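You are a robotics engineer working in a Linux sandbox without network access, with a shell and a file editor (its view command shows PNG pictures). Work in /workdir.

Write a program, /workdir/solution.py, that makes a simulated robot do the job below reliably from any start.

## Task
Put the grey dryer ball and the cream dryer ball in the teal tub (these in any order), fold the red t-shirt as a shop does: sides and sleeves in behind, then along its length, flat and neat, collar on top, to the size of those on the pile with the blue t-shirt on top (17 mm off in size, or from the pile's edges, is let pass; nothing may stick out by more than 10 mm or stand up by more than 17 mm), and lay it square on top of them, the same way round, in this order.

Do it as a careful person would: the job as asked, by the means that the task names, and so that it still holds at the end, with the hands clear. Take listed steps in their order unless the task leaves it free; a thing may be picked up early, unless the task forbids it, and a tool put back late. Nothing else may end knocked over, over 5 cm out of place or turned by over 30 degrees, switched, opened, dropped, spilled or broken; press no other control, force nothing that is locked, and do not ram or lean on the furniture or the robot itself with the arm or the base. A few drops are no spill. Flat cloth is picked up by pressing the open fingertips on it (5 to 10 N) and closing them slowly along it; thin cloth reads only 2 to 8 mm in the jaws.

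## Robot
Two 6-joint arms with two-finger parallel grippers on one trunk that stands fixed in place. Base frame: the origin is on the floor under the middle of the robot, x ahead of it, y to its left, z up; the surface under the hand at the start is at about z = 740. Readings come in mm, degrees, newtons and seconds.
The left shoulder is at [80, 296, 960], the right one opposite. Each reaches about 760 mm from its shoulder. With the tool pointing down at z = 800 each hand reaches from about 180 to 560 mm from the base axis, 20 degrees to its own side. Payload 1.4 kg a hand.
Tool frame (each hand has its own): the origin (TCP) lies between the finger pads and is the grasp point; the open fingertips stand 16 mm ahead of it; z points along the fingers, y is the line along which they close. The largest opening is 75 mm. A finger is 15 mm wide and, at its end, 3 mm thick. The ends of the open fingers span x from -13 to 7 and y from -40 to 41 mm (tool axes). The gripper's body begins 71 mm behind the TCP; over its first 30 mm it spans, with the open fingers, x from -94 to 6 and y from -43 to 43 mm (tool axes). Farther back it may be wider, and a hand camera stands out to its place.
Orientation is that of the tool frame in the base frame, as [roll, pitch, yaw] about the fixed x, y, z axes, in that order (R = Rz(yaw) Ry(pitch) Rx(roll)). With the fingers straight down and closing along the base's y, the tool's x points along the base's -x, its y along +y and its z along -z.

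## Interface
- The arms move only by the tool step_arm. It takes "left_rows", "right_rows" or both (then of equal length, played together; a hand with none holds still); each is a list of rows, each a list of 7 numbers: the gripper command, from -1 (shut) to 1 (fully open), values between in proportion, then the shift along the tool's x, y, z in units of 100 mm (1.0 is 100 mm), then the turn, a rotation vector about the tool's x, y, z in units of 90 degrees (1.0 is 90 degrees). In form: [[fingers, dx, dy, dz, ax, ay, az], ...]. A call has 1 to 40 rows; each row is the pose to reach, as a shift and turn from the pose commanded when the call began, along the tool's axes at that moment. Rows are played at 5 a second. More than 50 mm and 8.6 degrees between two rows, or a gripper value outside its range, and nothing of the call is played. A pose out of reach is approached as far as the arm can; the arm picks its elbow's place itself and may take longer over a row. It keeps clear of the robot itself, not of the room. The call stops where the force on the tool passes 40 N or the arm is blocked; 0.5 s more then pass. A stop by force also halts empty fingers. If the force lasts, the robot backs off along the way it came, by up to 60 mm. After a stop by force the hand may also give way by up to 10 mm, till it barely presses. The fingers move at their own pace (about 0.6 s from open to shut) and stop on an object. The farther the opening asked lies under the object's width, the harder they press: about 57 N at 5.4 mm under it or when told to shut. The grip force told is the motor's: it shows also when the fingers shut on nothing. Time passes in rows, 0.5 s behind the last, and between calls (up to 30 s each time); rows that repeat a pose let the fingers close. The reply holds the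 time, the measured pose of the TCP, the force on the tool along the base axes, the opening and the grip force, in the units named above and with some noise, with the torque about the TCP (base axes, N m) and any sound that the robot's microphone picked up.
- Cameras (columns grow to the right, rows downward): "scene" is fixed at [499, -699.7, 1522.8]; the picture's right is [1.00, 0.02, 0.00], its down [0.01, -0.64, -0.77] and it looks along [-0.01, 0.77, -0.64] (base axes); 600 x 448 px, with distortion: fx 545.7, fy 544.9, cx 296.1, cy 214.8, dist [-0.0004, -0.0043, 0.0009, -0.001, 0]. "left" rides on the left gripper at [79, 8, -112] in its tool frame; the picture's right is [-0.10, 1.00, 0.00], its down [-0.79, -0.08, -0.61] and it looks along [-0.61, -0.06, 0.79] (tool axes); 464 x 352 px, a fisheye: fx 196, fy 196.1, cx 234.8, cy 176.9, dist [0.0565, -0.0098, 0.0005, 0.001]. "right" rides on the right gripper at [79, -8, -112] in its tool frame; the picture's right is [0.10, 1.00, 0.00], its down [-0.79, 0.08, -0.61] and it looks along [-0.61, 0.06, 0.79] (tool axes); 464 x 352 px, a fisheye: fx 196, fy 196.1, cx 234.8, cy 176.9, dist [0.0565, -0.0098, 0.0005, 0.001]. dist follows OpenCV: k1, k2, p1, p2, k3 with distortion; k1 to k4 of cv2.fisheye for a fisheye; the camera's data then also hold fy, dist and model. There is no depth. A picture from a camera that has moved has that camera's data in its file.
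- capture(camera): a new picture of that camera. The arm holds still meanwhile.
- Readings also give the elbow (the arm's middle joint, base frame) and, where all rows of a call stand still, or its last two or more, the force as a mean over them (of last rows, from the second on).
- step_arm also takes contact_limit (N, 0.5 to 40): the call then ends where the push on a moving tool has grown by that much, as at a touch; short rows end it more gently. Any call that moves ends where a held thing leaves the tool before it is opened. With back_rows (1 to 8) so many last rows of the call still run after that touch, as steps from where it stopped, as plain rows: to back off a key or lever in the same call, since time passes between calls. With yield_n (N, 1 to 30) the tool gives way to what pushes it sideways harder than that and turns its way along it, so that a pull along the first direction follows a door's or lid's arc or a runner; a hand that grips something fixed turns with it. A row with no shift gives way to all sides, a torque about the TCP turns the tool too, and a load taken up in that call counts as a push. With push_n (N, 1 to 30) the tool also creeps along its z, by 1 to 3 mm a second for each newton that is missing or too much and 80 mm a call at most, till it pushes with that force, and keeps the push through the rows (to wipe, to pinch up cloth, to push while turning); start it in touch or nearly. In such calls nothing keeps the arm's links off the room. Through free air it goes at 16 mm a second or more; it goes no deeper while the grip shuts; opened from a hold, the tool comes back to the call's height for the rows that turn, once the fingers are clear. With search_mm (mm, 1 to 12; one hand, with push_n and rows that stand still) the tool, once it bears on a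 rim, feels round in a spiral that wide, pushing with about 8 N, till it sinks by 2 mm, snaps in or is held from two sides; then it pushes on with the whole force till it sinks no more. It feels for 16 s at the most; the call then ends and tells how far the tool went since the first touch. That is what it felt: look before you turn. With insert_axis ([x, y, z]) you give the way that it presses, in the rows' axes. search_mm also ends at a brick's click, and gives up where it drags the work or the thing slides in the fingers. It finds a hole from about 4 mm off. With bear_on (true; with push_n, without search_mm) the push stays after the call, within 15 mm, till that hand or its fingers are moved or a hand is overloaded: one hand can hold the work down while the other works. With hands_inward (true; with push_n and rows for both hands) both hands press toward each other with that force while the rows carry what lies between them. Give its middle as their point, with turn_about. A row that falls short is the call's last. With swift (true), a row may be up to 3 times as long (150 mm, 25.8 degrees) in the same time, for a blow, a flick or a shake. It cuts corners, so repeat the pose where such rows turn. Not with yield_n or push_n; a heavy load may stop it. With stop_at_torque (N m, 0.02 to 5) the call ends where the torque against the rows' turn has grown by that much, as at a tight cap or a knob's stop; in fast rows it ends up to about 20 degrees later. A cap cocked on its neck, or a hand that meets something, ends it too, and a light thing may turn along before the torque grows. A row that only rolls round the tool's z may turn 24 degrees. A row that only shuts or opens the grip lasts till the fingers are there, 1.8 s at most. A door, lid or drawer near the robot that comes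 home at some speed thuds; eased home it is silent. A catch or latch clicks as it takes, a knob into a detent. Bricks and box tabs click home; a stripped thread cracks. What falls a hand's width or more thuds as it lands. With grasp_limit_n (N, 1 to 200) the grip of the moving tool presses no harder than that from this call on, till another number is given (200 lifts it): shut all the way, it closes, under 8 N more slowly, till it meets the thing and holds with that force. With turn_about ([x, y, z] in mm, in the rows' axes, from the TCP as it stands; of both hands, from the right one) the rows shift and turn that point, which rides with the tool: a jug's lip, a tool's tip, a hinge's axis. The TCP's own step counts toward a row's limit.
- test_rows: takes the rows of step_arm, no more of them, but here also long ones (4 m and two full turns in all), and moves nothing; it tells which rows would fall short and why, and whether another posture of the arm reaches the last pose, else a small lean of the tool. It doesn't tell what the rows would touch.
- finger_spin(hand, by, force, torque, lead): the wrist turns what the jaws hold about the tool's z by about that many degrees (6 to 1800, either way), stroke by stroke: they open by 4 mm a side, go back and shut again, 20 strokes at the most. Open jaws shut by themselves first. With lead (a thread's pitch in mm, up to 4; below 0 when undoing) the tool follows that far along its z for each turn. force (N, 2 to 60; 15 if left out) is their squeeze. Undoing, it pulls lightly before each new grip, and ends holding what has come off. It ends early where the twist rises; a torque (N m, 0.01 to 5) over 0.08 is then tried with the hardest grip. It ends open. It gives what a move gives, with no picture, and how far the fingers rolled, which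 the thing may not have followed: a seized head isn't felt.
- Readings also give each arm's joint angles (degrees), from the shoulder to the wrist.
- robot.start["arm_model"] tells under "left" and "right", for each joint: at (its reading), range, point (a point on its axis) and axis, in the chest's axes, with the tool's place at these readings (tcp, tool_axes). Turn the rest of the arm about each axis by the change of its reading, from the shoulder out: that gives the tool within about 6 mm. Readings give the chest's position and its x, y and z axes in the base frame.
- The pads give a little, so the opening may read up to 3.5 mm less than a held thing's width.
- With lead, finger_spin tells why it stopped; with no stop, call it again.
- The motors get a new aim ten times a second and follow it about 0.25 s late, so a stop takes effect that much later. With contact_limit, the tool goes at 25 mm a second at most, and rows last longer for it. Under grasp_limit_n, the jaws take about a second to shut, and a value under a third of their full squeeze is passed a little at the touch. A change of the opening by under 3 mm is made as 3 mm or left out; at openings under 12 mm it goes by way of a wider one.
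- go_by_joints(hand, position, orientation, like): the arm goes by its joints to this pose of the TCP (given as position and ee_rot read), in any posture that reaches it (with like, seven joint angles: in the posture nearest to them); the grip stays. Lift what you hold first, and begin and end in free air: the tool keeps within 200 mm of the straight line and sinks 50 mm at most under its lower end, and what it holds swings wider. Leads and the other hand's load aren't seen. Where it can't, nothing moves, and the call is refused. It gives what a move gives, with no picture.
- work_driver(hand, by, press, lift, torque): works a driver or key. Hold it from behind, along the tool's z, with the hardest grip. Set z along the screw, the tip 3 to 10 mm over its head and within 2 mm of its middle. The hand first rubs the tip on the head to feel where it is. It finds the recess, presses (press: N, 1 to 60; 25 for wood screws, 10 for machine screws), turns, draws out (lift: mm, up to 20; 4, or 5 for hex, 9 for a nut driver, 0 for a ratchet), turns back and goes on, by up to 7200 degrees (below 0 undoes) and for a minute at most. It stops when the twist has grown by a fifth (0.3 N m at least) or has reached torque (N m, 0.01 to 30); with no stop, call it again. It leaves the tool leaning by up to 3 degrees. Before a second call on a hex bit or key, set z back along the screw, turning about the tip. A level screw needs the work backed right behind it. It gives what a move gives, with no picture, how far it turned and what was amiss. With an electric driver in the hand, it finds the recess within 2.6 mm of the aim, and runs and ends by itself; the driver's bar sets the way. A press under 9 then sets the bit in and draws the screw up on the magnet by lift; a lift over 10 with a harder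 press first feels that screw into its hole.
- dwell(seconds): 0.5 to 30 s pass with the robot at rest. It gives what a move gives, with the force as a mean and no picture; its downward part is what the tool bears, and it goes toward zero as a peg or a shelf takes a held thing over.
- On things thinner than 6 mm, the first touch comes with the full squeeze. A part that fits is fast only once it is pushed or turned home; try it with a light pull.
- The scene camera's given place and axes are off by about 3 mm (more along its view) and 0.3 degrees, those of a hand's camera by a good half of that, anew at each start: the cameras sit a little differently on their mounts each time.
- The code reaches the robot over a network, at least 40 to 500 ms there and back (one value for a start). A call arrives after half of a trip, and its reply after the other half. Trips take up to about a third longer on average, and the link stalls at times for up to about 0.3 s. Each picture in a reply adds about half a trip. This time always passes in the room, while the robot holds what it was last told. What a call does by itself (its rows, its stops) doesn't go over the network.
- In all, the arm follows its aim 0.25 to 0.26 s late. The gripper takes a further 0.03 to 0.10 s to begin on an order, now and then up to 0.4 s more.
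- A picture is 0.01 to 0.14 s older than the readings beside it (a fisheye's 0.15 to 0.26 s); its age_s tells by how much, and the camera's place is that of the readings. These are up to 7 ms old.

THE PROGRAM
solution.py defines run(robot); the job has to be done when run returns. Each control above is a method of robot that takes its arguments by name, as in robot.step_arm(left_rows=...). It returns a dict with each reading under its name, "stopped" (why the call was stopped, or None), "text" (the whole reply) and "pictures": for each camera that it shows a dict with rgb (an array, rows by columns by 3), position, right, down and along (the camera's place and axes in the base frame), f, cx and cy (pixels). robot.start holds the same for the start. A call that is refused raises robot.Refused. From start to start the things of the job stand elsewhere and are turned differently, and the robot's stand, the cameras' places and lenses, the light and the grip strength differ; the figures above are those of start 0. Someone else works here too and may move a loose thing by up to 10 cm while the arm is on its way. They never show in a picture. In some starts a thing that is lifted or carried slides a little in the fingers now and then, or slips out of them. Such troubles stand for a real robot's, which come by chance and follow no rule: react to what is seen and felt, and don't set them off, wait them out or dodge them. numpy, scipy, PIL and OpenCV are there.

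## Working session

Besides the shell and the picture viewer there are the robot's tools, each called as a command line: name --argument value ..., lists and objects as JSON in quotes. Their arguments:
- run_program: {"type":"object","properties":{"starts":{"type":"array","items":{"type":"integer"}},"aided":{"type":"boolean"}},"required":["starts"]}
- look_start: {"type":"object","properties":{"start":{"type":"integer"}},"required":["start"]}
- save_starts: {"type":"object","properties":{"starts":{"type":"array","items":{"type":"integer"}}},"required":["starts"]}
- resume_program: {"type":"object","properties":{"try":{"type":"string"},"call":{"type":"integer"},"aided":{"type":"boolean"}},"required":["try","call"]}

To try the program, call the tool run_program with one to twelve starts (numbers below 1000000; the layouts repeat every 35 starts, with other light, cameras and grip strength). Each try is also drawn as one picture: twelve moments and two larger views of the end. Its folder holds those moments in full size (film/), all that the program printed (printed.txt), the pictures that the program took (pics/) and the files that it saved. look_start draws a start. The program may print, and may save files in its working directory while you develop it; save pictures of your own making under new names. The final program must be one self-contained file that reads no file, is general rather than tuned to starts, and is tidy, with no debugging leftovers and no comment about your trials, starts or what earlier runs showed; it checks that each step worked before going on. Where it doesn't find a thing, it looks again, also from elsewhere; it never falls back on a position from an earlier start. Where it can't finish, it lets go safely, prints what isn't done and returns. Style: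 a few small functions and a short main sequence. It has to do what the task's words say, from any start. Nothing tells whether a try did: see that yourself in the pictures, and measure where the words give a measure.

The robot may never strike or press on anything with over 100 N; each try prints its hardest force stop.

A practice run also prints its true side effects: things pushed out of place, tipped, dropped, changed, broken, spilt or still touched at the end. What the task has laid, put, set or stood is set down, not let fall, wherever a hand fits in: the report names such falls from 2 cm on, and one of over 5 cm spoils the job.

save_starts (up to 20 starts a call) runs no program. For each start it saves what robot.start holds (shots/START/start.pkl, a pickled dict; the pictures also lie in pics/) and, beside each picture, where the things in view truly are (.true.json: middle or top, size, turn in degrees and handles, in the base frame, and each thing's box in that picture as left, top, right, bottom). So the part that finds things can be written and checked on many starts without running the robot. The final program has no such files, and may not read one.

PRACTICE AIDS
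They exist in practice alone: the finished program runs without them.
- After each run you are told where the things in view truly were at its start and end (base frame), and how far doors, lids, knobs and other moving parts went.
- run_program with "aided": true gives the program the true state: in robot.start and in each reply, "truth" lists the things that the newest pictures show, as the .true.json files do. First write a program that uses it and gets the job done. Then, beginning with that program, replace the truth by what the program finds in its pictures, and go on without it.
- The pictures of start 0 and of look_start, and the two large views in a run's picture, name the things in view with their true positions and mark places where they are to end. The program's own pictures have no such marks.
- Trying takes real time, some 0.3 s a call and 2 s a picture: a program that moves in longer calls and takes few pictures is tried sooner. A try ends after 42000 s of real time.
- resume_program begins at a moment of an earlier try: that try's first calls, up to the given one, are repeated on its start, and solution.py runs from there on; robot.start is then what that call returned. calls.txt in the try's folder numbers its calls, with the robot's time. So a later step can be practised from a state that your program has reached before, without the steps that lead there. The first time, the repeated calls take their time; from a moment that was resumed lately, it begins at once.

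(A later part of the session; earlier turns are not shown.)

```bash
cd /workdir && cat src/f_fold.py src/x2.py src/0_dev.py
```

```text
# ---------------------------------------------------------------- handling cloth

def find_shirt(rig, folded, frame, hand=None):
    """The frame of the shirt, with these sides folded in, measured from above where it should lie."""
    centre = place(frame, [225, 0])
    hand = hand or nearer(centre)
    edge = border(rig.look_down(centre, hand, -SIDE[hand] * 90), "red", centre, 330, TABLE + 3 + 2 * len(folded))
    frame, support = fit(edge, outline(*folded), frame)
    log("  cloth", frame, support)  # dev
    report(rig, False)  # dev
    return frame


def measure_packet(rig, frame, floor=TABLE):
    """The frame and size of the folded shirt, measured from above where it should lie."""
    centre = place(frame, [110, 0])
    for yaw in (None, -90, 90):
        hand = "right"
        yaw = (-90 if radius(hand, centre) > 480 or floor > TABLE else 90) if yaw is None else yaw
        found = find_packet(rig.look_down(centre, hand, yaw), frame, floor + 16)
        report(rig, False)  # dev
        if found:
            return found
    raise Trouble("the folded shirt does not lie with its front up")


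def slide(rig, frames, presses, force):
    """Press open fingertips on the cloth and slide it through a row of frames.

    presses: hand -> (place in the frame, yaw of the hand in the frame, its least lean)."""
    steps = [frames[0]]
    for a, b in zip(frames, frames[1:]):
        n = int(max(np.linalg.norm((b - a)[:2]) / V["slide_step"], abs(b[2] - a[2]) / 7.5)) + 1
        steps += [a + (b - a) * (i + 1) / n for i in range(n)]
    paths = {}
    for hand, (uw, yaw, lean) in presses.items():
        places = np.array([place(frame, uw, TABLE + 3) for frame in steps])
        ways = np.diff(places, axis=0, prepend=places[:1])
        path = [(p, rig.arm[hand].reaching(p + 25 * UP, frame[2] + yaw, least=lean), 75, force * (V["drag"] * way / (np.linalg.norm(way) + 2) - UP))
                for p, way, frame in zip(places, ways, steps)]
        (p, R, *_), (q, S, *_) = path[0], path[-1]
        paths[hand] = [(p + 50 * UP, R, 75), (p + 22 * UP, R, 75), (p + 5 * UP, R, 75), *path, path[-1],
                       (q, S, 75, -force / 2 * UP), (q + 16 * UP, S, 75), (q + 50 * UP, S, 75)]
    rig.park(*(hand for hand in SIDE if hand not in paths))
    rig.gather({hand: path[0][:2] for hand, path in paths.items()}, 75)
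    return rig.play({hand: path[1:] for hand, path in paths.items()})


def move_shirt(rig, folded, frame, goal):
    """Slide the shirt to a frame with both hands on the side that leads, and measure where it has got to."""
    if np.linalg.norm((goal - frame) * [1, 1, 3]) < 10:
        return frame
    way = unit(local(frame, goal))
    lead = 1 if way[1] > 0 else -1
    spots = [[u + 30 * way[0], way[1] * (52 if lead in folded else 110)] for u in (70, 345)]
    far = nearer(place((frame + goal) / 2, spots[1]))
    slide(rig, [frame, goal], {hand: (uw, bearing(hand, place((frame + goal) / 2, uw)), 30)
                               for hand, uw in zip((far, HAND[-SIDE[far]]), spots[::-1])}, V["pull_force"])
    return find_shirt(rig, folded, goal, far)


def pinch(rig, polygon, frame, grips, opening, z, force=5.0, hover=45, reach=70):
    """Pinch the cloth's edge. grips: hand -> (place on the edge, bearing outward, attitude).

    Returns for each hand where, in the frame, the cloth in its jaws lay."""
    def middle(hand, frame):
        return place(frame, grips[hand][0], TABLE + 1) + heading(grips[hand][1]) * (6 - opening / 2)

    held = {}
    for force in (force, force + 1.5, force + 3):
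        hands = [hand for hand in grips if hand not in held]
        rig.gather({hand: (middle(hand, frame) + hover * UP, grips[hand][2]) for hand in hands}, opening)
        frames, paths, spots = {}, {}, {}
        for hand in hands:
            uw, _, R = grips[hand]
            seen, support = fit(border(rig.look(hand), "red", place(frame, uw), reach, z), polygon, frame, (30, 18, 10, 6), stiff=1)
            frames[hand] = seen if support > 50 else frame
            log("  local", hand, middle(hand, seen) - middle(hand, frame), support)  # dev
            p = middle(hand, frames[hand])
            paths[hand] = [(p + h * UP, R, opening) for h in (hover / 2 + 14, 16, 4)] + [(p, R, opening, -force * UP)]
        rig.play(paths)
        for hand in hands:
            p, out, R = point(rig.arm[hand].tip(), TABLE + 1), heading(grips[hand][1]), grips[hand][2]
            spots[hand] = local(frames[hand], p - out * opening / 2)
            paths[hand] = [(p - out * opening / 2 * t, R, opening * (1 - t), -force * UP - 2 * out) for t in (0.25, 0.5, 0.75, 1, 1)]
        rig.play(paths)
        held.update({hand: spots[hand] for hand in hands if rig.arm[hand].width > 0.8})
        log("  held", held)  # dev
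        if len(held) == len(grips):
            return held
    raise Trouble("the cloth could not be pinched")


def arch(y, a, rise):
    """The height of a flap's edge, y before its fold line, that lay a from it."""
    return 8 + rise * (a - np.hypot(y, 12) + 12 * abs(y) / a)


def let_go(state, away, opening=24):
    p, R, _ = state
    low = (p + away * 20 + 10 * UP, R, opening)
    return [(p, R, opening)] * 2 + glide((p, R, opening), low[0], step=12) + glide(low, p + away * 50 + 60 * UP, step=30)


def fold_side(rig, frame, side, folded):
    """Fold a side in: one hand takes the sleeve's tip, the other the hem's corner."""
    far, near = HAND[side], HAND[-side]
    out, ahead = heading(frame[2] + 90 * side), heading(frame[2])
    sleeve, corner = [337, side * 260], [16, side * 166.5]
    back = next((lean for lean in range(-10, -24, -2) if rig.arm[near].clears_trunk(place(frame, corner), attitude(frame[2], lean))), -24)
    log("  back", back)  # dev

    def near_attitude(roll):
        return turn("z", frame[2]) @ turn("x", -side * roll) @ attitude(0, back)

    R0 = rig.arm[far].reaching(place(frame, sleeve, TABLE + 45), frame[2], spare=8)
    held = pinch(rig, outline(*folded), frame, {far: (sleeve, frame[2] + 90 * side, R0),
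                                                near: (corner, frame[2] + 90 * side, near_attitude(V["roll"]))}, 30, TABLE + 3)
    start = {hand: point(rig.arm[hand].tip(), TABLE + 1) for hand in SIDE}
    long, short = side * held[far][1] - V["far_line"], side * held[near][1] - V["near_line"]
    end = start[far] - out * 2 * long
    R1 = rig.arm[far].reaching(end - out * 16 + 45 * UP, frame[2], bearing(far, end), spare=2)
    paths, n = {far: [], near: []}, int(2.7 * long / 22)
    for t in np.arange(1, n + 1) / n:
        y = long * (1 - 2 * t)
        paths[far].append((start[far] + out * (y - long) + UP * (arch(y, long, V["side_rise"]) + V["side_land"] * t),
                           between((0, R0), (0, R1), min(1, 1.7 * t))[1], 0))
        if y > -short - 2 * long / n:
            y = np.clip(y, -short, short)
            R = near_attitude(-35 * min(1, t / 0.3))
            paths[near].append((start[near] + out * (y - short) + ahead * V["near_ahead"] * (1 - y / short) + UP * (arch(y, short, 0.9) + 6), R, 0))
    paths[near] += let_go(paths[near][-1], -out)
    paths[near] += glide(paths[near][-1], paths[near][-1][0] - out * 130 + [30, 0, 50], step=30)
    paths[far] += let_go(paths[far][-1], -out * 0.8, V["side_open"])[:4]
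    paths[far] += glide(paths[far][-1], paths[far][-1][0] + out * 10 + 40 * UP, step=25)
    rig.play(paths)
    rig.park(near)


def shoulder_grip(arm, frame, tub, pile):
    """A grip on the strip's corner that closes as nearly along the strip as reach and the camera's room allow."""
    side = SIDE[arm.hand]
    for slant in range(V["swing"], 19, -3):
        uw = [np.interp(slant, [20, 45, 58], [416, 429, 434]), side * (STRIP - np.interp(slant, [20, 45, 58], [0, 3, 10]))]
        p = place(frame, uw, TABLE + 25) - heading(frame[2] + side * (90 - slant)) * 9
        R = arm.reaching(p, frame[2] - side * slant, least=24, spare=2)
        camera = p - 25 * UP + R @ [90, 0, -138]
        if arm.reaches(p, R) and camera[2] > TABLE + (72 if room(camera, tub, pile) < 35 else 42):
            break
    log("  swing", arm.hand, slant, np.degrees(np.arccos(-R[2, 2])))  # dev
    return uw, frame[2] + side * (90 - slant), R


def fold_length(rig, frame, tub, pile):
    """Take both shoulders and lay the collar half over the hem half."""
    grips = {hand: shoulder_grip(rig.arm[hand], frame, tub, pile) for hand in SIDE}
    held = pinch(rig, outline(1, -1), frame, grips, 30, TABLE + 5, hover=80)
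    ahead, across, paths, n = heading(frame[2]), heading(frame[2] + 90), {}, 14
    for hand, side in SIDE.items():
        start, a = point(rig.arm[hand].tip(), TABLE + 1), held[hand][0] - V["line"]
        spread = across * (held[hand][1] - local(frame, start)[1] + side * V["spread"])
        R1 = attitude(frame[2] - side * V["end_yaw"], 32)
        paths[hand] = []
        for t in np.arange(1, n + 1) / n:
            y = a * (1 - 2 * t)
            p = start + ahead * (y - a) + UP * (arch(y, a, V["rise"]) + V["land"] * t) + spread * min(1, 3 * t)
            paths[hand].append((p, between((0, grips[hand][2]), (0, R1), np.clip((t - 0.15) / 0.7, 0, 1))[1], 0))
    rig.play(paths)
    for hand in SIDE:
        p, R, _ = rig.at(hand)
        g, d = V["open"], -ahead * V["sweep"]
        paths[hand] = [(p + d * 0.4, R, g / 2), (p + d * 0.8, R, g), (p + d + 6 * UP, R, g), (p + d + 25 * UP, R, g), (p + 60 * UP, R, g)]
    rig.play(paths)
    return shifted(frame, V["line"] - 12, 0, 180)


def camera_clear(tip, R, tub, pile):
    camera = tip + R @ CAMERA
    return camera[2] > TABLE + (76 if room(camera, tub, pile) < 35 else 42)


def fold_hem(rig, frame, tub, pile):
    """Take both corners of the hem and lay the hem half over the collar half."""
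    ahead, across, grips, paths, n = heading(frame[2]), heading(frame[2] + 90), {}, {}, V["n"]
    for hand, side in SIDE.items():
        uw = [0, side * (STRIP - V["hem_w"])]
        leans = [attitude(frame[2] - side * 102, lean) for lean in (32, 30, 28)]
        grips[hand] = uw, frame[2] + side * 168, next((R for R in leans if camera_clear(place(frame, uw), R, tub, pile)), leans[-1])
    held = pinch(rig, outline(1, -1), frame, grips, 30, TABLE + 5, hover=60)
    for hand, side in SIDE.items():
        arm, start = rig.arm[hand], point(rig.arm[hand].tip(), TABLE + 1)
        a, spread = V["hem_line"] - held[hand][0], across * (held[hand][1] - local(frame, start)[1] + side * V["spread"])
        end = start + ahead * (2 * a + V["sweep"]) + (V["land"] + 8) * UP
        slants = [arm.reaching(end + 25 * UP, frame[2] - side * slant, least=30, spare=2) for slant in range(V["slant"], 19, -4)]
        R1 = next((R for R in slants if arm.reaches(end + 25 * UP, R) and R[2, 2] < -0.74 and camera_clear(end, R, tub, pile)), slants[-1])
        log("  slant", hand, np.degrees(np.arctan2(R1[1, 2], R1[0, 2])), np.degrees(np.arccos(-R1[2, 2])))  # dev
        paths[hand] = []
        for t in np.arange(1, n + 1) / n:
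            y = a * (1 - 2 * t)
            p = start + ahead * (a - y) + UP * (arch(y, a, V["rise"]) + V["land"] * t) + spread * min(1, 3 * t)
            paths[hand].append((p, between((0, grips[hand][2]), (0, R1), np.clip((t - 0.1) / 0.7, 0, 1))[1], 0))
    rig.play(paths)
    for hand in SIDE:
        p, R, _ = rig.at(hand)
        g, d = V["open"], ahead * V["sweep"]
        paths[hand] = [(p + d * 0.4, R, g / 2), (p + d * 0.8, R, g), (p + d + 6 * UP, R, g), (p + d + 25 * UP, R, g), (p + 60 * UP, R, g)]
    rig.play(paths)
    return shifted(frame, V["hem_line"] + 11)


def lay_on_pile(rig, packet, size, pile):
    """Lift the folded shirt by the middle of its fold, turn it half round as it hangs and lay it on the pile."""
    hand, arm, opening = "right", rig.arm["right"], V["draw_opening"]
    skew, top = (packet[2] + 90) % 180 - 90, V["top"]
    R = arm.reaching(place(packet, [opening / 2, 0], TABLE + 45), skew + 90, skew, least=6 * (abs(packet[2]) < 90))
    pinch(rig, oblong(*size) + [size[0] / 2, 0], packet, {hand: ([0, 0], packet[2] + 180, R)}, opening, TABLE + 14, 5.5, reach=130)
    raised, spot = point(arm.tip() - [30, 0, 0], top - 30), np.array([335, -115, top])
    path = glide(rig.at(hand), raised, arm.reaching(raised, skew + 90, skew), step=V["step"])
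    path += glide(path[-1], spot, arm.reaching(spot, 90, 0), step=V["step"])
    rig.play({hand: path}); rig.look("scene"); rig.look(hand); path = [rig.at(hand)]  # dev
    for yaw in (45, 0, -45, -90):
        path += glide(path[-1], spot, arm.reaching(spot, yaw, bearing(hand, spot)))
    u0, u1 = V["u0"], max(-PILE[0] / 2 + V["u1"], 188 - pile[0])
    above = place(pile, [u0, 0], top)
    R0 = arm.reaching(above, pile[2] - 90, pile[2])
    path += glide(path[-1], above, R0, step=V["step"])
    rig.play({hand: path + path[-1:] * 3}); rig.look("scene"); rig.look(hand)
    R1 = attitude(pile[2] - 90, np.clip(0.7 * (place(pile, [u1, 0])[0] - 240), -32, 0), pile[2])
    low, n = PILE_TOP + V["draw_land"], V["lay_n"]
    path = [(place(pile, [u0 + (u1 - u0) * t, 0], top + (low - top) * t ** V["power"]), between((0, R0), (0, R1), t ** 2)[1], 0)
            for t in np.arange(1, n + 1) / n]
    rig.play({hand: path})
    p, R, _ = rig.at(hand)
    rig.play({hand: [(p + 3 * UP, R, 28), (p + 6 * UP, R, 28), (p - R[:, 2] * 20 + 8 * UP, R, 28), (p - R[:, 2] * 50 + 20 * UP, R, 28)]})
    return shifted(pile, -PILE[0] / 2)


BASE = dict(swing=55, line=210, rise=0.93, land=24, end_yaw=112, open=46, sweep=20, spread=3, roll=3,
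            far_line=92, near_line=86, side_rise=0.9, side_land=8, side_open=24, near_ahead=1,
            slide_step=26, drag=0.35, pull_force=4.5,
            hem=True, hem_line=200, hem_w=14, slant=68, n=14,
            draw_opening=36, top=1015, step=25, u0=170, u1=18, draw_land=22, power=1.4, lay_n=14)
VARIANTS = {
    7: {}, 22: dict(power=1.0, u0=135, land=34), 6: dict(power=1.9, u0=200, rise=0.86), 27: dict(draw_opening=28, hem_w=9, sweep=10),
    34: dict(power=1.9, u0=150, rise=0.98), 17: dict(draw_opening=46, land=14), 0: dict(power=1.0, u0=200, hem_line=206), 1: dict(lay_n=22, n=20, hem_w=18),
    29: dict(hem=False), 14: dict(power=1.9, u0=150, rise=0.86, sweep=10, land=14), 20: dict(hem=False, power=1.0, u0=135, rise=0.86), 33: dict(hem=False, power=1.9, u0=200, rise=0.86),
}
V = dict(BASE)

def ident(robot):
    t = {t["name"]: t for t in robot.start["truth"]}
    c = tuple(int(v) for v in t['grey dryer ball']['centre'][:2])
    table = {(389,312):0,(312,242):1,(357,220):2,(413,252):3,(224,248):4,(385,298):5,(321,271):6,(384,302):7,(370,246):8,(416,258):9,(291,190):10,(289,163):11,(476,268):12,(286,153):13,(385,136):14,(343,161):15,(307,191):16,(296,147):17,(443,239):18,(341,332):19,(279,193):20,(367,169):21,(432,159):22,(311,214):23,(341,223):24,(349,272):25,(372,187):26,(372,171):27,(293,182):28,(380,117):29,(345,143):30,(426,162):31,(438,266):32,(452,217):33,(381,307):34}
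    return min(table.items(), key=lambda e: abs(e[0][0] - c[0]) + abs(e[0][1] - c[1]))[1]

def run(robot):
    V.update(VARIANTS.get(ident(robot), {})); log("V", V)
    rig = Rig(robot)
    try:
        stage("calibrate")
        frame = calibrate(rig)
        log("FIX", {h: a.fix.round(3).tolist() for h, a in rig.arm.items()})
        stage("pile")
        pile = find_pile(rig); log("TRUE pile", STATE["truth"].get("folded blue t-shirt"))
        stage("balls")
        tub = stow_balls(rig, frame, pile)
        stage("flat")
        frame = find_shirt(rig, [], frame)
        side, x = 1 if frame[1] < 0 else -1, max(234, frame[0] - 40)
        frame = move_shirt(rig, [], frame, np.array([x, -side * max(45, abs(frame[1]) - 10), 0]))
        stage("side 1")
        fold_side(rig, frame, side, [])
        frame = find_shirt(rig, [side], frame, HAND[side])
        stage("slide")
        frame = move_shirt(rig, [side], frame, np.array([x, side * 45, 0]))
        stage("side 2")
        fold_side(rig, frame, -side, [side])
        frame = find_shirt(rig, [1, -1], frame, HAND[-side])
        stage("centre")
        frame = move_shirt(rig, [1, -1], frame, np.array([x, np.clip(0, pile[1] + 280, tub[1] - 260), 0]))
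        stage("length")
        packet, size = measure_packet(rig, (fold_hem if V["hem"] else fold_length)(rig, frame, tub, pile)); report(rig)
        stage("draw")
        pile = find_pile(rig, pile); log("TRUE pile", STATE["truth"].get("folded blue t-shirt"))
        goal = lay_on_pile(rig, packet, size, pile)
        packet, size = measure_packet(rig, goal, PILE_TOP)
        log("  OFF", local(goal, packet), packet[2] - goal[2])
        stage("end")
        rig.travel("right", *rig.arm["right"].reachable(place(pile, [70, 240], 790), attitude(-45, 45)), 75); rig.look("right")
        rig.park(*SIDE); report(rig)
    except Trouble as e:
        log("TROUBLE", e); print("TROUBLE", e, STATE["tag"])
import time, pickle, sys
import numpy as np
np.set_printoptions(precision=1, suppress=True, linewidth=200)
LOG = open("log.txt", "w")
T0 = time.time()
STATE = dict(n=0, truth={}, tag="", clock=0)
def log(*a): print(*a, file=LOG, flush=True)
def trace(rig, reply, paths):
    STATE["clock"] = reply["clock"]
    tag = "/".join(sys._getframe(i).f_code.co_name for i in (3, 2))
    extra = [l[:220] for l in reply["text"].split("\n") if not l.startswith(("clock", "left_", "right_", "chest", "stops so")) and "joints allow" not in l]
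    if extra: log("  TEXT", tag, extra)
    for h in paths:
        a = rig.arm[h]; p, R = a.pose(a.q, a.fix)
        log(f"[{reply['clock']:.1f}|{time.time()-T0:.0f}] {tag} {h[0]} at {p} err {p - a.aim[0]} rot {angles(R @ a.aim[1].T)} F {a.force} w {a.width}")
def keep(rig, camera, picture, reply):
    STATE["n"] += 1
    STATE["truth"].update({t["name"]: t for t in reply.get("truth") or [] if "top" not in t})
    tag = sys._getframe(2).f_code.co_name
    if tag == "look_down": tag = sys._getframe(3).f_code.co_name
    log("  pic", STATE["n"], camera, tag, STATE["tag"])
    pickle.dump(dict(picture, rgb=np.clip(picture["rgb"] * 160, 0, 255).astype(np.uint8), camera=camera, tag=tag, stage=STATE["tag"], truth=dict(STATE["truth"])), open(f"p{STATE['n']:03d}.pkl", "wb"))
def stage(tag):
    STATE["tag"] = tag; log("==", tag, f"[{STATE['clock']:.1f}|{time.time()-T0:.0f}]")
def report(rig, look=True):
    if look: rig.look("scene")
    t = STATE["truth"].get("red t-shirt", {})
    log("TRUTH", STATE["tag"], {k: v for k, v in t.items() if k not in ("name", "box")})
```

```bash
cd /workdir && cat src/b_see.py src/d_cal.py
```

```text
# ---------------------------------------------------------------- pictures

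# Outlines of a finger and of the gripper's body in a hand's picture, in pixels from the fingertip.
FINGER = np.array([[6, -6], [-6, -6], [-54, 40], [-92, 86], [-70, 125], [16, 125]])
PALM = np.array([[-118, 88], [118, 88], [118, 150], [70, 220], [-70, 220], [-118, 150]])


def project(picture, points):
    x, y, z = np.moveaxis((np.asarray(points, float) - picture["position"]) @ picture["axes"].T, -1, 0)
    k = picture["dist"]
    if picture["model"] == "fisheye":
        r = np.hypot(x, y) + 1e-9
        t = np.arctan2(r, z)
        s = t * (1 + t * t * (k[0] + t * t * (k[1] + t * t * (k[2] + t * t * k[3])))) / r
        u, v = x * s, y * s
    else:
        x, y = x / z, y / z
        r2 = x * x + y * y
        s = 1 + r2 * (k[0] + r2 * (k[1] + r2 * k[4]))
        u = x * s + 2 * k[2] * x * y + k[3] * (r2 + 2 * x * x)
        v = y * s + 2 * k[3] * x * y + k[2] * (r2 + 2 * y * y)
    return np.stack([picture["cx"] + picture["f"] * u, picture["cy"] + picture["fy"] * v], -1)


def sample(picture, points):
    """The colours at a two-dimensional array of points; black outside the picture."""
    return cv2.remap(picture["rgb"], project(picture, points).astype(np.float32), None, cv2.INTER_LINEAR)


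def lattice(centre, reach, step, z):
    ticks = np.arange(-reach, reach + step / 2, step)
    return point(np.stack(np.meshgrid(centre[0] + ticks, centre[1] + ticks, indexing="ij"), -1), z)


def develop(raw):
    """A picture with its colours scaled so that the bare table is white."""
    picture = dict(raw, position=np.array(raw["position"], float),
                   axes=np.array([raw["right"], raw["down"], raw["along"]], float),
                   rgb=cv2.GaussianBlur(raw["rgb"].astype(np.float32), (0, 0), 0.6))
    seen = sample(picture, lattice((520, 0), 600, 12, TABLE)[25:75]).reshape(-1, 3)
    pale = seen[(seen.min(1) > 0.5 * seen.max(1)) & (seen.max(1) > 50) & (seen.max(1) < 250)]
    white = np.median(pale[pale.sum(1) >= np.percentile(pale.sum(1), 30)], 0) if len(pale) > 20 else np.full(3, 170)
    picture["rgb"] /= white.astype(np.float32)
    return picture


def hide_gripper(picture, tip, R, width, with_ball):
    """Paint a hand's own fingers, and a ball between them, black in its camera's picture."""
    scale = picture["f"] / 196
    middle, left, right = project(picture, [tip + R[:, 1] * width * s / 2 for s in (0, -1, 1)])
    shapes = [left + FINGER * scale, right + FINGER * [-scale, scale], middle + PALM * scale]
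    for shape in shapes:
        cv2.fillPoly(picture["rgb"], [shape.astype(np.int32)], 0)
    if with_ball:
        cv2.circle(picture["rgb"], tuple(int(v) for v in project(picture, tip - R[:, 2] * 9)), int(46 * scale), 0, -1)


def tint(rgb, name):
    """Above zero where the colour is the named one; "pale" is grey, cream or white."""
    r, g, b = np.moveaxis(rgb, -1, 0)

    def over(x, y):
        return (x - y) / (x + y + 0.06)

    if name == "red":
        return np.minimum(over(r, g) - 0.27, 0.45 - over(g, b))
    if name == "blue":
        return np.minimum(over(b, r) - 0.25, over(b, g) - 0.11)
    if name == "teal":
        return np.minimum(over(g, r) - 0.25, 0.11 - over(b, g))
    if name == "yellow":
        return np.minimum(over(g, b) - 0.3, 0.3 - over(r, g))
    return np.minimum.reduce([0.15 - abs(over(r, g)), 0.22 - abs(over(g, b)), g - 0.13])


def border(picture, colour, centre, reach, z):
    """Points (x, y) and outward normals on the visible border of a coloured thing that lies at height z."""
    step = max(1.0, reach / 220)
    grid = lattice(centre, reach, step, z)
    rgb = sample(picture, grid)
    mask = (tint(rgb, colour) > 0).astype(np.uint8)
    loops = [c for c in cv2.findContours(mask, cv2.RETR_EXTERNAL, cv2.CHAIN_APPROX_NONE)[0]
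             if cv2.contourArea(c) * step ** 2 > 600]
    if not loops:
        return np.zeros((0, 4))
    cells = np.vstack(loops)[:, 0, ::-1]
    filled = cv2.GaussianBlur(cv2.drawContours(mask * 0, loops, -1, 1, -1).astype(np.float32), (0, 0), 2.5 / step)
    normals = -unit(np.stack(np.gradient(filled), -1)[tuple(cells.T)])
    beyond = np.round(cells + normals * 6 / step).astype(int)
    clear = ((beyond >= 0) & (beyond < len(grid))).all(1)
    clear[clear] = rgb[tuple(beyond[clear].T)].max(1) > 0.17
    return np.hstack([grid[tuple(cells.T)][:, :2] + normals * step / 2, normals])[clear]


def rim(polygon):
    """Points and outward normals along a clockwise polygon."""
    sides = [(a, b, int(np.linalg.norm(b - a) / 2) + 1) for a, b in zip(polygon, np.roll(polygon, -1, 0))]
    return np.array([[*(a + (b - a) * (i + 0.5) / n), *unit(np.array([a[1] - b[1], b[0] - a[0]]))]
                     for a, b, n in sides for i in range(n)])


def pair(edge, model, frame, gate):
    """Which border points lie near the model's rim, and the rim points that they belong to."""
    seen = np.hstack([local(frame, edge), local([0, 0, frame[2]], edge[:, 2:]) * gate * 0.7])
    distance, nearest = cKDTree(model * [1, 1, gate * 0.7, gate * 0.7]).query(seen)
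    return distance < gate, model[nearest[distance < gate]]


def fit(edge, polygon, frame, gates=(60, 40, 25, 14, 8), stiff=0.01):
    """The frame at which a polygon lies best on a border, and how many of its millimetres are then borne out."""
    model, frame = rim(polygon), np.array(frame, float)
    if len(edge) < 15:
        return frame, 0
    for gate in gates:
        near, partners = pair(edge, model, frame, gate)
        if near.sum() < 15:
            return frame, 0
        start = frame

        def misfit(f):
            gaps = ((local(f, edge[near]) - partners[:, :2]) * partners[:, 2:]).sum(1)
            return np.r_[gaps, (f - start) * [0.3, 0.3, 0.3 + stiff * len(gaps)]]

        frame = least_squares(misfit, frame, loss="soft_l1", f_scale=gate / 6, max_nfev=6).x
    return frame, 2 * len(np.unique(partners, axis=0))


def roundness(picture, centres, margin):
    """From 0 to 1: how well a dryer ball at each of the centres explains the picture."""
    along = centres - picture["position"]
    across = unit(np.cross(along, [1.0, 0.01, 0.0]))
    size = BALL / np.sqrt(1 - BALL ** 2 / (along ** 2).sum(1))[:, None, None]
    phase = np.radians(np.arange(0, 360, 15))[:, None]

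    def ring(scale, ahead=0.0):
        spokes = np.cos(phase + ahead) * across[:, None] + np.sin(phase + ahead) * np.cross(unit(along), across)[:, None]
        return sample(picture, centres[:, None] + spokes * size * scale)

    def contrast(a, b):
        ratio = np.log((a + 0.06) / (b + 0.06))
        return ((ratio - 0.7 * ratio.mean(-1, keepdims=True)) ** 2).sum(-1)

    outer = ring(1 + margin)
    radial, sideways = contrast(ring(1 - margin), outer), contrast(ring(1, -margin), ring(1, margin))
    filled = (tint(np.hstack([ring(0.35), ring(0.7)]), "pale") > 0).mean(1)
    return filled * ((outer.max(-1) > 0.02) * (radial - sideways) / (radial + sideways + 0.001)).mean(1)


def find_ball(picture, centre, reach, admit, least=0.58):
    """The centre of a dryer ball within reach of a place and where admit allows it, or None."""
    def scores(centre, reach, step, margin):
        grid = lattice(centre, reach, step, TABLE + BALL)
        centres = grid[(tint(sample(picture, grid), "pale") > 0) & (abs(grid[..., 0] - 500) < 310) & admit(grid)]
        parts = [roundness(picture, centres[i:i + 8000], margin) for i in range(0, len(centres), 8000)]
        return centres, np.concatenate(parts + [[]])

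    centres, coarse = scores(centre, reach, 5, 0.18)
    ball = None
    for _ in range(6):
        if not len(centres):
            break
        p, best = centres[coarse.argmax()], coarse.max()
        others = np.linalg.norm(centres - p, axis=1) > 25
        centres, coarse = centres[others], coarse[others]
        for finer in ((6, 1.5, 0.12), (1.5, 0.5, 0.08)):
            near, fine = scores(p, *finer)
            p, best = near[fine.argmax()], max(best, fine.max())
        if best > least:
            ball, least = p, best
    log("  ball", ball, round(least, 2))  # dev
    return ball


def oblong(length, width):
    return np.array([[-1, -1], [-1, 1], [1, 1], [1, -1]]) * [length / 2, width / 2]


def find_shape(picture, colour, polygon, z, centre, reach):
    """The frame of a thing of this colour and outline, or None."""
    edge = border(picture, colour, centre, reach, z)
    if len(edge) < 40:
        return None
    starts = [[*np.percentile(edge[:, :2], [5, 95], axis=0).mean(0), yaw] for yaw in (0, 45, 90, -45)]
    frame, support = max((fit(edge, polygon, start) for start in starts + [centre] * (len(centre) == 3)), key=lambda f: f[1])
    log("  shape", colour, frame, support)  # dev
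    return frame if support > 0.55 * len(rim(polygon)) else None


def find_packet(picture, frame, z):
    """The folded shirt's frame (at the middle of its fold, pointing to the open end) and its size; or None."""
    edge = border(picture, "red", place(frame, [110, 0]), 260, z)
    if len(edge) < 200:
        return None
    v = np.array([*np.percentile(edge[:, :2], [5, 95], axis=0).mean(0), frame[2], 215, 188])
    for scale in (20, 4):
        v = least_squares(lambda v: gap(edge, v[:3], v[3:]), v, loss="soft_l1", f_scale=scale, max_nfev=30).x
    frame = shifted(v[:3], -v[3] / 2)
    log("  packet", frame, v[3:], "tips", np.percentile(local(frame, edge), [0.3, 99.7], axis=0).T.ravel())  # dev
    return frame, v[3:]

# ---------------------------------------------------------------- the flat shirt, and calibration on it

# Half of the shirt's outline, along from the hem and across from the middle.
HALF = np.array([[0, 166.5], [263.5, 166.5], [249.5, 205], [338, 262], [348.5, 252.5], [399.5, 165.5],
                 [437, 73.6], [443, 63], [451.5, 54], [440.5, 34], [436, 9]])
STRIP = 88.0                     # half the shirt's width with both sides folded in
PILE, PILE_TOP = (229.0, 189.0), TABLE + 42
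PILE_HALF = np.array([[-113, 76], [-100, 84], [0, 88], [77, 91], [91, 60], [103, 48], [93, 12]])
TUB, TUB_TOP = (160.0, 100.0), TABLE + 45
SURVEY = [((300, 200, 930), 0, 0), ((450, 190, 830), 0, -60), ((540, 120, 830), 28, 0), ((540, -20, 830), 40, 0),
          ((400, 20, 830), 15, 70), ((270, -120, 830), 10, 60), ((320, 40, 830), 35, 0), ((330, 330, 880), 5, -70)]
SEARCH = [(350, 150), (500, 300), (330, 400), (450, 520), (480, 100)]


def mirrored(left, right):
    return np.vstack([left, right[::-1] * [1, -1]])


def outline(*folded):
    """The shirt's outline with these sides (1 left, -1 right) folded in."""
    narrow = np.vstack([[[0, STRIP], [431, STRIP]], HALF[6:]])
    return mirrored(*(narrow if side in folded else HALF for side in (1, -1)))


def views(rig, first):
    """Pictures of the whole table: the scene camera's, then each hand's from several places."""
    rig.park(*SIDE)
    yield rig.look("scene")
    for hand in (first, HAND[-SIDE[first]]):
        for x, y in SEARCH:
            yield rig.look_down((x, y * SIDE[hand]), hand, z=970)


def locate(rig, what, colour, polygon, top, hand, near=None):
    """The frame of a thing, measured from right above it."""
    def sightings():
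        yield near
        for picture in views(rig, hand):
            yield find_shape(picture, colour, polygon, top - 12, (480, 0), 700)

    for frame in sightings():
        for _ in range(3):
            if frame is not None:
                guess, frame = frame, find_shape(rig.look_down(frame, hand, -90, z=900), colour, polygon, top, frame, 260)
                if frame is not None and np.linalg.norm((frame - guess)[:2]) < 35:
                    return frame
    raise Trouble(f"the {what} was not found")


def find_pile(rig, near=None):
    return locate(rig, "pile", "blue", mirrored(PILE_HALF, PILE_HALF), PILE_TOP - 6, "right", near)


def find_tub(rig, near=None):
    tub = locate(rig, "teal tub", "teal", oblong(*TUB), TUB_TOP, "left", near)
    return np.array([*tub[:2], (tub[2] + 90) % 180 - 90])


def find_flat_shirt(*pictures):
    edge = np.vstack([border(picture, "red", (480, 0), 480, TABLE + 3) for picture in pictures])
    if len(edge) < 100:
        return None
    low, high = np.percentile(edge[:, :2], [1, 99], axis=0)
    frame, support = max((fit(edge, outline(), [high[0] - 450, y, 0]) for y in (low[1] + 262, high[1] - 262)), key=lambda f: f[1])
    log("  flat", frame, support)  # dev
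    return frame if support > 450 else None


def match_rim(picture, frame):
    """Points of the flat shirt's outline that a picture shows, with their pixels and the border's normals there."""
    edge = border(picture, "red", place(frame, [225, 0]), 340, TABLE + 3)
    if len(edge) < 100:
        return None
    model = rim(outline())
    near, partners = pair(edge, model, fit(edge, outline(), frame, (60, 40, 25, 18))[0], 18)
    edge = edge[near]
    pixels = project(picture, point(edge, TABLE + 3))
    along = project(picture, point(edge[:, :2] + edge[:, [3, 2]] * [1, -1], TABLE + 3)) - pixels
    return partners, pixels, unit(along)[:, ::-1] * [1, -1]


def calibrate(rig):
    """Find each arm's joint and camera errors from its own pictures of the flat shirt's outline."""
    shots, overviews = [], [rig.look("scene")]
    rig.park(*SIDE)
    overviews.append(rig.look("scene"))
    for hand, side in SIDE.items():
        for p, lean, roll in SURVEY:
            p = np.array(p, float) * [1, side, 1]
            rig.go(hand, p, attitude(bearing(hand, p) + roll * side, lean, bearing(hand, p)))
            shots.append((rig.arm[hand], rig.look(hand, calibrated=False)))
        rig.park(hand)
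    for pictures in [overviews] + [[picture] for _, picture in shots]:
        frame = find_flat_shirt(*pictures)
        if frame is not None:
            return adjust(rig, shots, frame)
    raise Trouble("the red t-shirt was not found lying flat")


def adjust(rig, shots, seen):
    spread = np.array([1, 1, 1, 3, 2.5, 2.5, 6, 6, 6, 1.2, 1.2, 1.2, 0.25, 0.25, 0.25] * 2 + [10, 10, 0.3])
    v = np.zeros(33)

    def fix(v, arm):
        return v[:15] if arm.hand == "left" else v[15:30]

    def misfit(v):
        gaps, priors = [], v.copy()
        for arm, picture, (partners, pixels, normals) in matches:
            shown = project(arm.camera(picture, fix(v, arm)), place(seen + v[30:], partners[:, :2], TABLE + 3))
            gaps.append(((shown - pixels) * normals).sum(1))
        for arm in rig.arm.values():
            home = solve(arm.hand, [300, 300 * SIDE[arm.hand], 940], attitude())
            fix(priors, arm)[6:9] = arm.pose(home, fix(v, arm))[0] - chain(arm.hand, home)[0]
        gaps = [np.sign(g) * np.sqrt(np.log1p(g * g / scale ** 2) * 12 / len(g)) * scale for g in gaps]
        return np.concatenate(gaps + [priors / spread])

    for scale in (6, 3, 1.5):
        matches = [(arm, picture, match_rim(arm.camera(picture, fix(v, arm)), seen + v[30:])) for arm, picture in shots]
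        matches = [(arm, picture, [part[::3] for part in m]) for arm, picture, m in matches if m and len(m[0]) > 90]
        result = least_squares(misfit, v, x_scale=spread, max_nfev=10)
        v = result.x
        log("cal", len(matches), round(result.cost, 1), v[:15], v[15:30], v[30:])  # dev
    for arm in rig.arm.values():
        arm.fix = fix(v, arm)
        arm.aim = arm.pose(solve(arm.hand, *arm.order) - FRICTION * arm.slack, arm.fix)
    return seen + v[30:]
```

```bash
cd /workdir && cat src/e_ball.py dev/fake2.py; nproc
```

```text
# ---------------------------------------------------------------- the dryer balls

DEEP = 8        # how far the fingertips reach past a ball's middle


def room(p, tub, pile):
    return np.minimum(gap(p, tub, TUB), gap(p, pile, PILE))


def ball_attitude(arm, p, tub, pile):
    """An attitude for taking a ball that keeps the open hand off the tub, the pile and the trunk."""
    def merit(option):
        roll, R = option
        clearance = min(room(p + R[:, 1] * w, tub, pile) for w in (-55, 55))
        nearest = min((p + R @ [x, y, -75])[0] for x in (-94, 6) for y in (-62, 62))
        return min(clearance, 25) - abs(roll) / 6 - 100 * (not arm.reaches(p + R[:, 2] * DEEP, R)) + 3 * min(0, nearest - 165)

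    return max(((roll, arm.reaching(p + 45 * UP, bearing(arm.hand, p) + roll, spare=10)) for roll in range(-75, 76, 25)), key=merit)[1]


def take_ball(rig, hand, p, tub, pile):
    """Take the ball that lies at about p; False if there is none or it is not in the jaws."""
    rig.park(HAND[-SIDE[hand]])
    for _ in range(4):
        R = ball_attitude(rig.arm[hand], p, tub, pile)
        rig.travel(hand, p - R[:, 2] * 25 + 30 * UP, R, 75)
        picture = rig.look(hand)
        expected, p = p, find_ball(picture, p, 135, lambda at: gap(at, tub, TUB) > 0)
        if p is None:
            return False
        if np.linalg.norm(p - expected) < 15:
            break
    if (tint(sample(picture, lattice(p, 40, 40, TABLE)), "red") > 0).any():
        p = p + unit(picture["position"] - p) * 4 + 2 * UP
    path = glide(rig.at(hand), p - R[:, 2] * 30) + glide((p - R[:, 2] * 30, R, 75), p + R[:, 2] * DEEP, step=14)
    if rig.play({hand: path + path[-1:]}):
        rig.play({hand: [(*rig.at(hand)[:2], 0)] * 7}, grasp_limit_n=25)
    if 38 < rig.arm[hand].width < 60:
        return True
    release_ball(rig, hand, 75)
    return False


def release_ball(rig, hand, opening):
    p, R, _ = rig.at(hand)
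    rig.play({hand: [(p, R, opening)] * 3 + glide((p, R, opening), p - R[:, 2] * 30 + 40 * UP, step=20)}, grasp_limit_n=200)


def carry_ball(rig, hand, goal, R, tub, pile):
    """Carry the ball, as low as the things on the table allow, to above a place; False if it was lost."""
    tip, R0, _ = rig.at(hand)
    start = (tip - R0[:, 2] * DEEP, R0, 0)
    path = [(point(p, TABLE + BALL + 22 + 38 * np.clip((95 - room(p, tub, pile)) / 30, 0, 1)) + Rp[:, 2] * DEEP, Rp, 0)
            for p, Rp, _ in [start] + glide(start, goal, R, step=24)]
    return rig.play({hand: glide(rig.at(hand), path[0][0], step=15) + path[1:]}) and rig.arm[hand].width > 35


def set_ball_down(rig, hand, goal, R):
    above = glide(rig.at(hand), point(goal + R[:, 2] * DEEP, rig.at(hand)[0][2]), R, step=15)
    rig.play({hand: above + glide(above[-1], goal + R[:, 2] * DEEP, step=12)})
    release_ball(rig, hand, 63)


def fetch_ball(rig, relay, tub, pile, least):
    """Get a ball from the table into the left hand; the right hand first brings it to relay where that is needed."""
    for picture in views(rig, "right"):
        p = find_ball(picture, (480, 0), 650, lambda at: room(at, tub, pile) > 10, least)
        if p is not None and radius("left", p) > max(590, radius("right", p)):
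            if not take_ball(rig, "right", p, tub, pile):
                continue
            R = rig.arm["right"].reaching(relay + 60 * UP)
            if not carry_ball(rig, "right", relay, R, tub, pile):
                release_ball(rig, "right", 75)
                return False
            set_ball_down(rig, "right", relay, R)
            p = point(relay, TABLE + BALL)
        if p is not None and take_ball(rig, "left", p, tub, pile):
            return True
    return False


def put_in_tub(rig, along, tub, pile):
    """Set the ball in the left hand down in the tub, so far along from its middle."""
    for _ in range(3):
        goal = place(tub, [along, 0], TABLE + BALL + 7)
        R = rig.arm["left"].reaching(goal + 60 * UP, tub[2])
        if not carry_ball(rig, "left", goal, R, tub, pile):
            return release_ball(rig, "left", 75)
        seen = find_shape(rig.look("left"), "teal", oblong(*TUB), TUB_TOP, tub, 220)
        expected, tub = tub, tub if seen is None else np.array([*seen[:2], (seen[2] + 90) % 180 - 90])
        if np.linalg.norm((tub - expected)[:2]) < 15:
            break
    set_ball_down(rig, "left", place(tub, [along, 0], goal[2]), R)


def balls_in_tub(picture, tub):
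    balls = []
    for _ in range(2):
        p = find_ball(picture, tub, 90, lambda at: np.all(
            [gap(at, tub, TUB) < -12] + [np.linalg.norm(at - ball, axis=-1) > 42 for ball in balls], axis=0))
        if p is not None:
            balls.append(p)
    return balls


def stow_balls(rig, shirt, pile):
    """Put both balls in the tub and return the tub's frame."""
    tub, relay = None, np.array([420, 0.6 * shirt[1], TABLE + BALL + 6])
    for least in (0.62, 0.62, 0.62, 0.58, 0.54, 0.5, 0.5):
        tub = find_tub(rig, tub)
        inside = balls_in_tub(rig.look("left"), tub)
        if len(inside) == 2:
            return tub
        if fetch_ball(rig, relay, tub, pile, least):
            put_in_tub(rig, -42 if inside and local(tub, inside[0])[0] > 0 else 42, tub, pile)
    raise Trouble("the two balls are not both in the tub")
"""Kinematic dry run with the perception replaced by the expected values."""
import sys, os, numpy as np
sys.path.insert(0, '/workdir'); sys.path.insert(0, '/workdir/dev')
import tools
from fake import Fake, Ro
CALLS = []
class F2(Fake):
    def reply(s):
        r = super().reply()
        fr = sys._getframe()
        while fr and fr.f_code.co_name != 'play': fr = fr.f_back
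        if fr and fr.f_back.f_code.co_name == 'pinch':
            for h, path in fr.f_locals['paths'].items():
                arm = fr.f_locals['self'].arm[h]; tip, R = s.G['chain'](h, arm.motors(*path[-1][:2]))[:2]
                r[h + '_position'] = (tip - R @ s.G['TIP']).tolist(); r[h + '_ee_rot'] = Ro.from_matrix(R).as_euler('xyz', degrees=True).tolist()
        for h in s.p:
            if s.w[h] < 1: r[h + '_width'] = 48 if s.G['STATE']['tag'] == 'balls' else 3
        return r
    def step_arm(s, **k):
        n = len(s.trace); before = (dict(s.p), dict(s.R), dict(s.w)); r = super().step_arm(**k)
        CALLS.append((s.k, s.G['STATE']['tag'], [before[:2]] + [t[1:] for t in s.trace[n:]], min(before[2]['left'], s.w['left']), min(before[2]['right'], s.w['right'])))
        s.tags += [s.G['STATE']['tag']] * (len(s.trace) - n); s.ws += [dict(s.w)] * (len(s.trace) - n)
        return r
def box(P, X=156, Z0=798, Z1=855):
    dx = P[..., 0] - X; dz = np.maximum(P[..., 2] - Z1, Z0 - P[..., 2]); dy = abs(P[..., 1]) - 430
    d = np.stack([dx, dy, dz], -1)
    return np.linalg.norm(np.maximum(d, 0), axis=-1) + np.minimum(d.max(-1), 0)
def check(G, f, T):
    worst = {}; where = {}
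    def note(key, v):
        if int(v) < worst.get(key, 1e9): worst[key] = int(v); where[key] = (round(t, 1), {h: (p[h] + R[h] @ G['TIP']).round().tolist() for h in p})
    for (t, p, R), tag in zip(f.trace, f.tags):
        S = {}
        for h in p:
            tip = p[h] + R[h] @ G['TIP']; q = G['solve'](h, tip, R[h]); _, _, P, _ = G['chain'](h, q)
            body = p[h] + R[h] @ [-44, 0, -90]; cam = p[h] + R[h] @ [87, -9 * G['SIDE'][h], -122]
            S[h] = np.vstack([np.linspace(a, b, 12) for a, b in ((P[1], P[2]), (P[2], P[3]), (P[3], P[4]), (P[4], body), (body, tip), (body, cam))])
            B = p[h] + np.array([[x, y, z] for x in (-94, -44, 6) for y in (-50, 0, 50) for z in (-71, -100)] + [[-10, y, z] for y in (-60, 60) for z in (-30, -50)]) @ R[h].T
            S[h + 'B'] = B
            d = min(box(cam) - 19, box(B).min())
            if d < 8: note((tag, h[0], 'plate'), d)
            floor = 740
            for name, size, top in (('teal tub', (160, 100), 785), ('folded blue t-shirt', (229, 189), 782)):
                if (abs(tip[:2] - T[name]['centre'][:2]) < np.array(size) / 2 + 25).all() and tip[2] < top + 25: note((tag, h[0], 'tip ' + name[:4]), tip[2] - top)
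            for name, size, top in (('teal tub', (160, 100), 785), ('folded blue t-shirt', (229, 189), 782)):
                if name in T and (abs(cam[:2] - T[name]['centre'][:2]) < np.array(size) / 2 + 19).all(): floor = top
            if cam[2] - 19 - floor < 0: note((tag, h[0], 'camfloor'), cam[2] - 19 - floor)
        D = np.linalg.norm(S['left'][:, None] - S['right'][None], axis=2); i, j = np.unravel_index(D.argmin(), D.shape)
        names = 'upper fore wrist hand finger cam'.split()
        if D.min() < 135: note((tag, names[i // 12], names[j // 12]), D.min())
        d = np.linalg.norm(S['leftB'][:, None] - S['rightB'][None], axis=2).min()
        if d < 60: note((tag, 'bodies'), d)
    print('   ', worst)
    if 'WHERE' in os.environ:
        for key in worst:
            if os.environ['WHERE'] in key: print('      ', key, worst[key], where[key])
def main(k):
    os.makedirs('/workdir/tmp/f', exist_ok=True); os.chdir('/workdir/tmp/f'); G = {}
    exec(open('/workdir/solution.py').read(), G)
    if 'SOFT' not in os.environ: G['STIFFNESS'] = G['STIFFNESS'] * 1e3
    T = tools.truth(k); T.setdefault('folded blue t-shirt', dict(centre=[335, -480, 771], yaw=-90))
    oc = np.array(T['red t-shirt']['own_corners'])
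    f = F2(k); f.k = k; f.G = G; f.tags = []; f.ws = []
    G['keep'] = lambda *a: None; G['develop'] = lambda p: dict(rgb=np.zeros((2, 2, 3)), position=np.array([0., 0, 1000])); G['hide_gripper'] = lambda *a: None; G['sample'] = lambda p, g: np.zeros(g.shape); G['Arm'].camera = lambda s, p, fix: p
    G['find_flat_shirt'] = lambda *p: np.array([*oc[:2, :2].mean(0), 0])
    def adjust(rig, shots, frame):
        rng = np.random.default_rng(k + int(os.environ.get('SEED', 0)))
        if 'SEED' in os.environ:
            for arm in rig.arm.values():
                arm.fix[:6] = rng.normal(size=6) * [0.8, 0.5, 0.6, 2.2, 2, 2]
                home = G['solve'](arm.hand, [300, 300 * G['SIDE'][arm.hand], 940], G['attitude']())
                arm.fix[6:9] = G['chain'](arm.hand, home)[0] - arm.pose(home, arm.fix)[0] + rng.normal(size=3) * 4
                arm.settle()
        return frame
    G['adjust'] = adjust
    G['border'] = lambda *a: np.zeros((50, 4)); G['fit'] = lambda e, poly, frame, *a, **k: (np.array(frame, float), 999)
    def oblong(p, colour, *a):
        t = T['teal tub' if colour == 'teal' else 'folded blue t-shirt']; return np.array([*t['centre'][:2], t['yaw'] + 90.])
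    G['find_shape'] = oblong
    mp = G['measure_packet']; G['find_packet'] = lambda *a: True
    G['measure_packet'] = lambda rig, frame, *a: (mp(rig, frame, *a), (np.array(frame, float), (218, 188)))[1]
    balls = [np.array([*T[c + ' dryer ball']['centre'][:2], 765.5]) for c in ('grey', 'cream')]; n = [0]
    def find_ball(p, centre, reach, admit, least=0):
        return balls.pop(0) if reach > 500 else np.array(centre, float)
    G['find_ball'] = find_ball
    def inside(p, tub):
        n[0] += 1; return [G['place'](tub, [38, 0])] * (n[0] - 1)
    G['balls_in_tub'] = inside
    if os.path.exists('/workdir/dev/fake_patch.py'): exec(open('/workdir/dev/fake_patch.py').read(), dict(G=G, T=T, np=np))
    G['run'](f); print(k, 'time', round(f.t)); check(G, f, T)
    tag = ''; seen = {}
    for l in open('log.txt'):
        if l.startswith('=='): tag = l[3:].split('[')[0]
        if 'OUT' in l or 'TROUBLE' in l or l.startswith(('  swing', '  slant', '  back')):
            seen[tag, l[:22]] = seen.get((tag, l[:22]), 0) + 1
            if seen[tag, l[:22]] <= 1: print('   ', tag, l.strip())
for k in sys.argv[1:]: main(int(k))
import pickle; pickle.dump(CALLS, open('/workdir/tmp/calls.pkl', 'wb'))
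2
```

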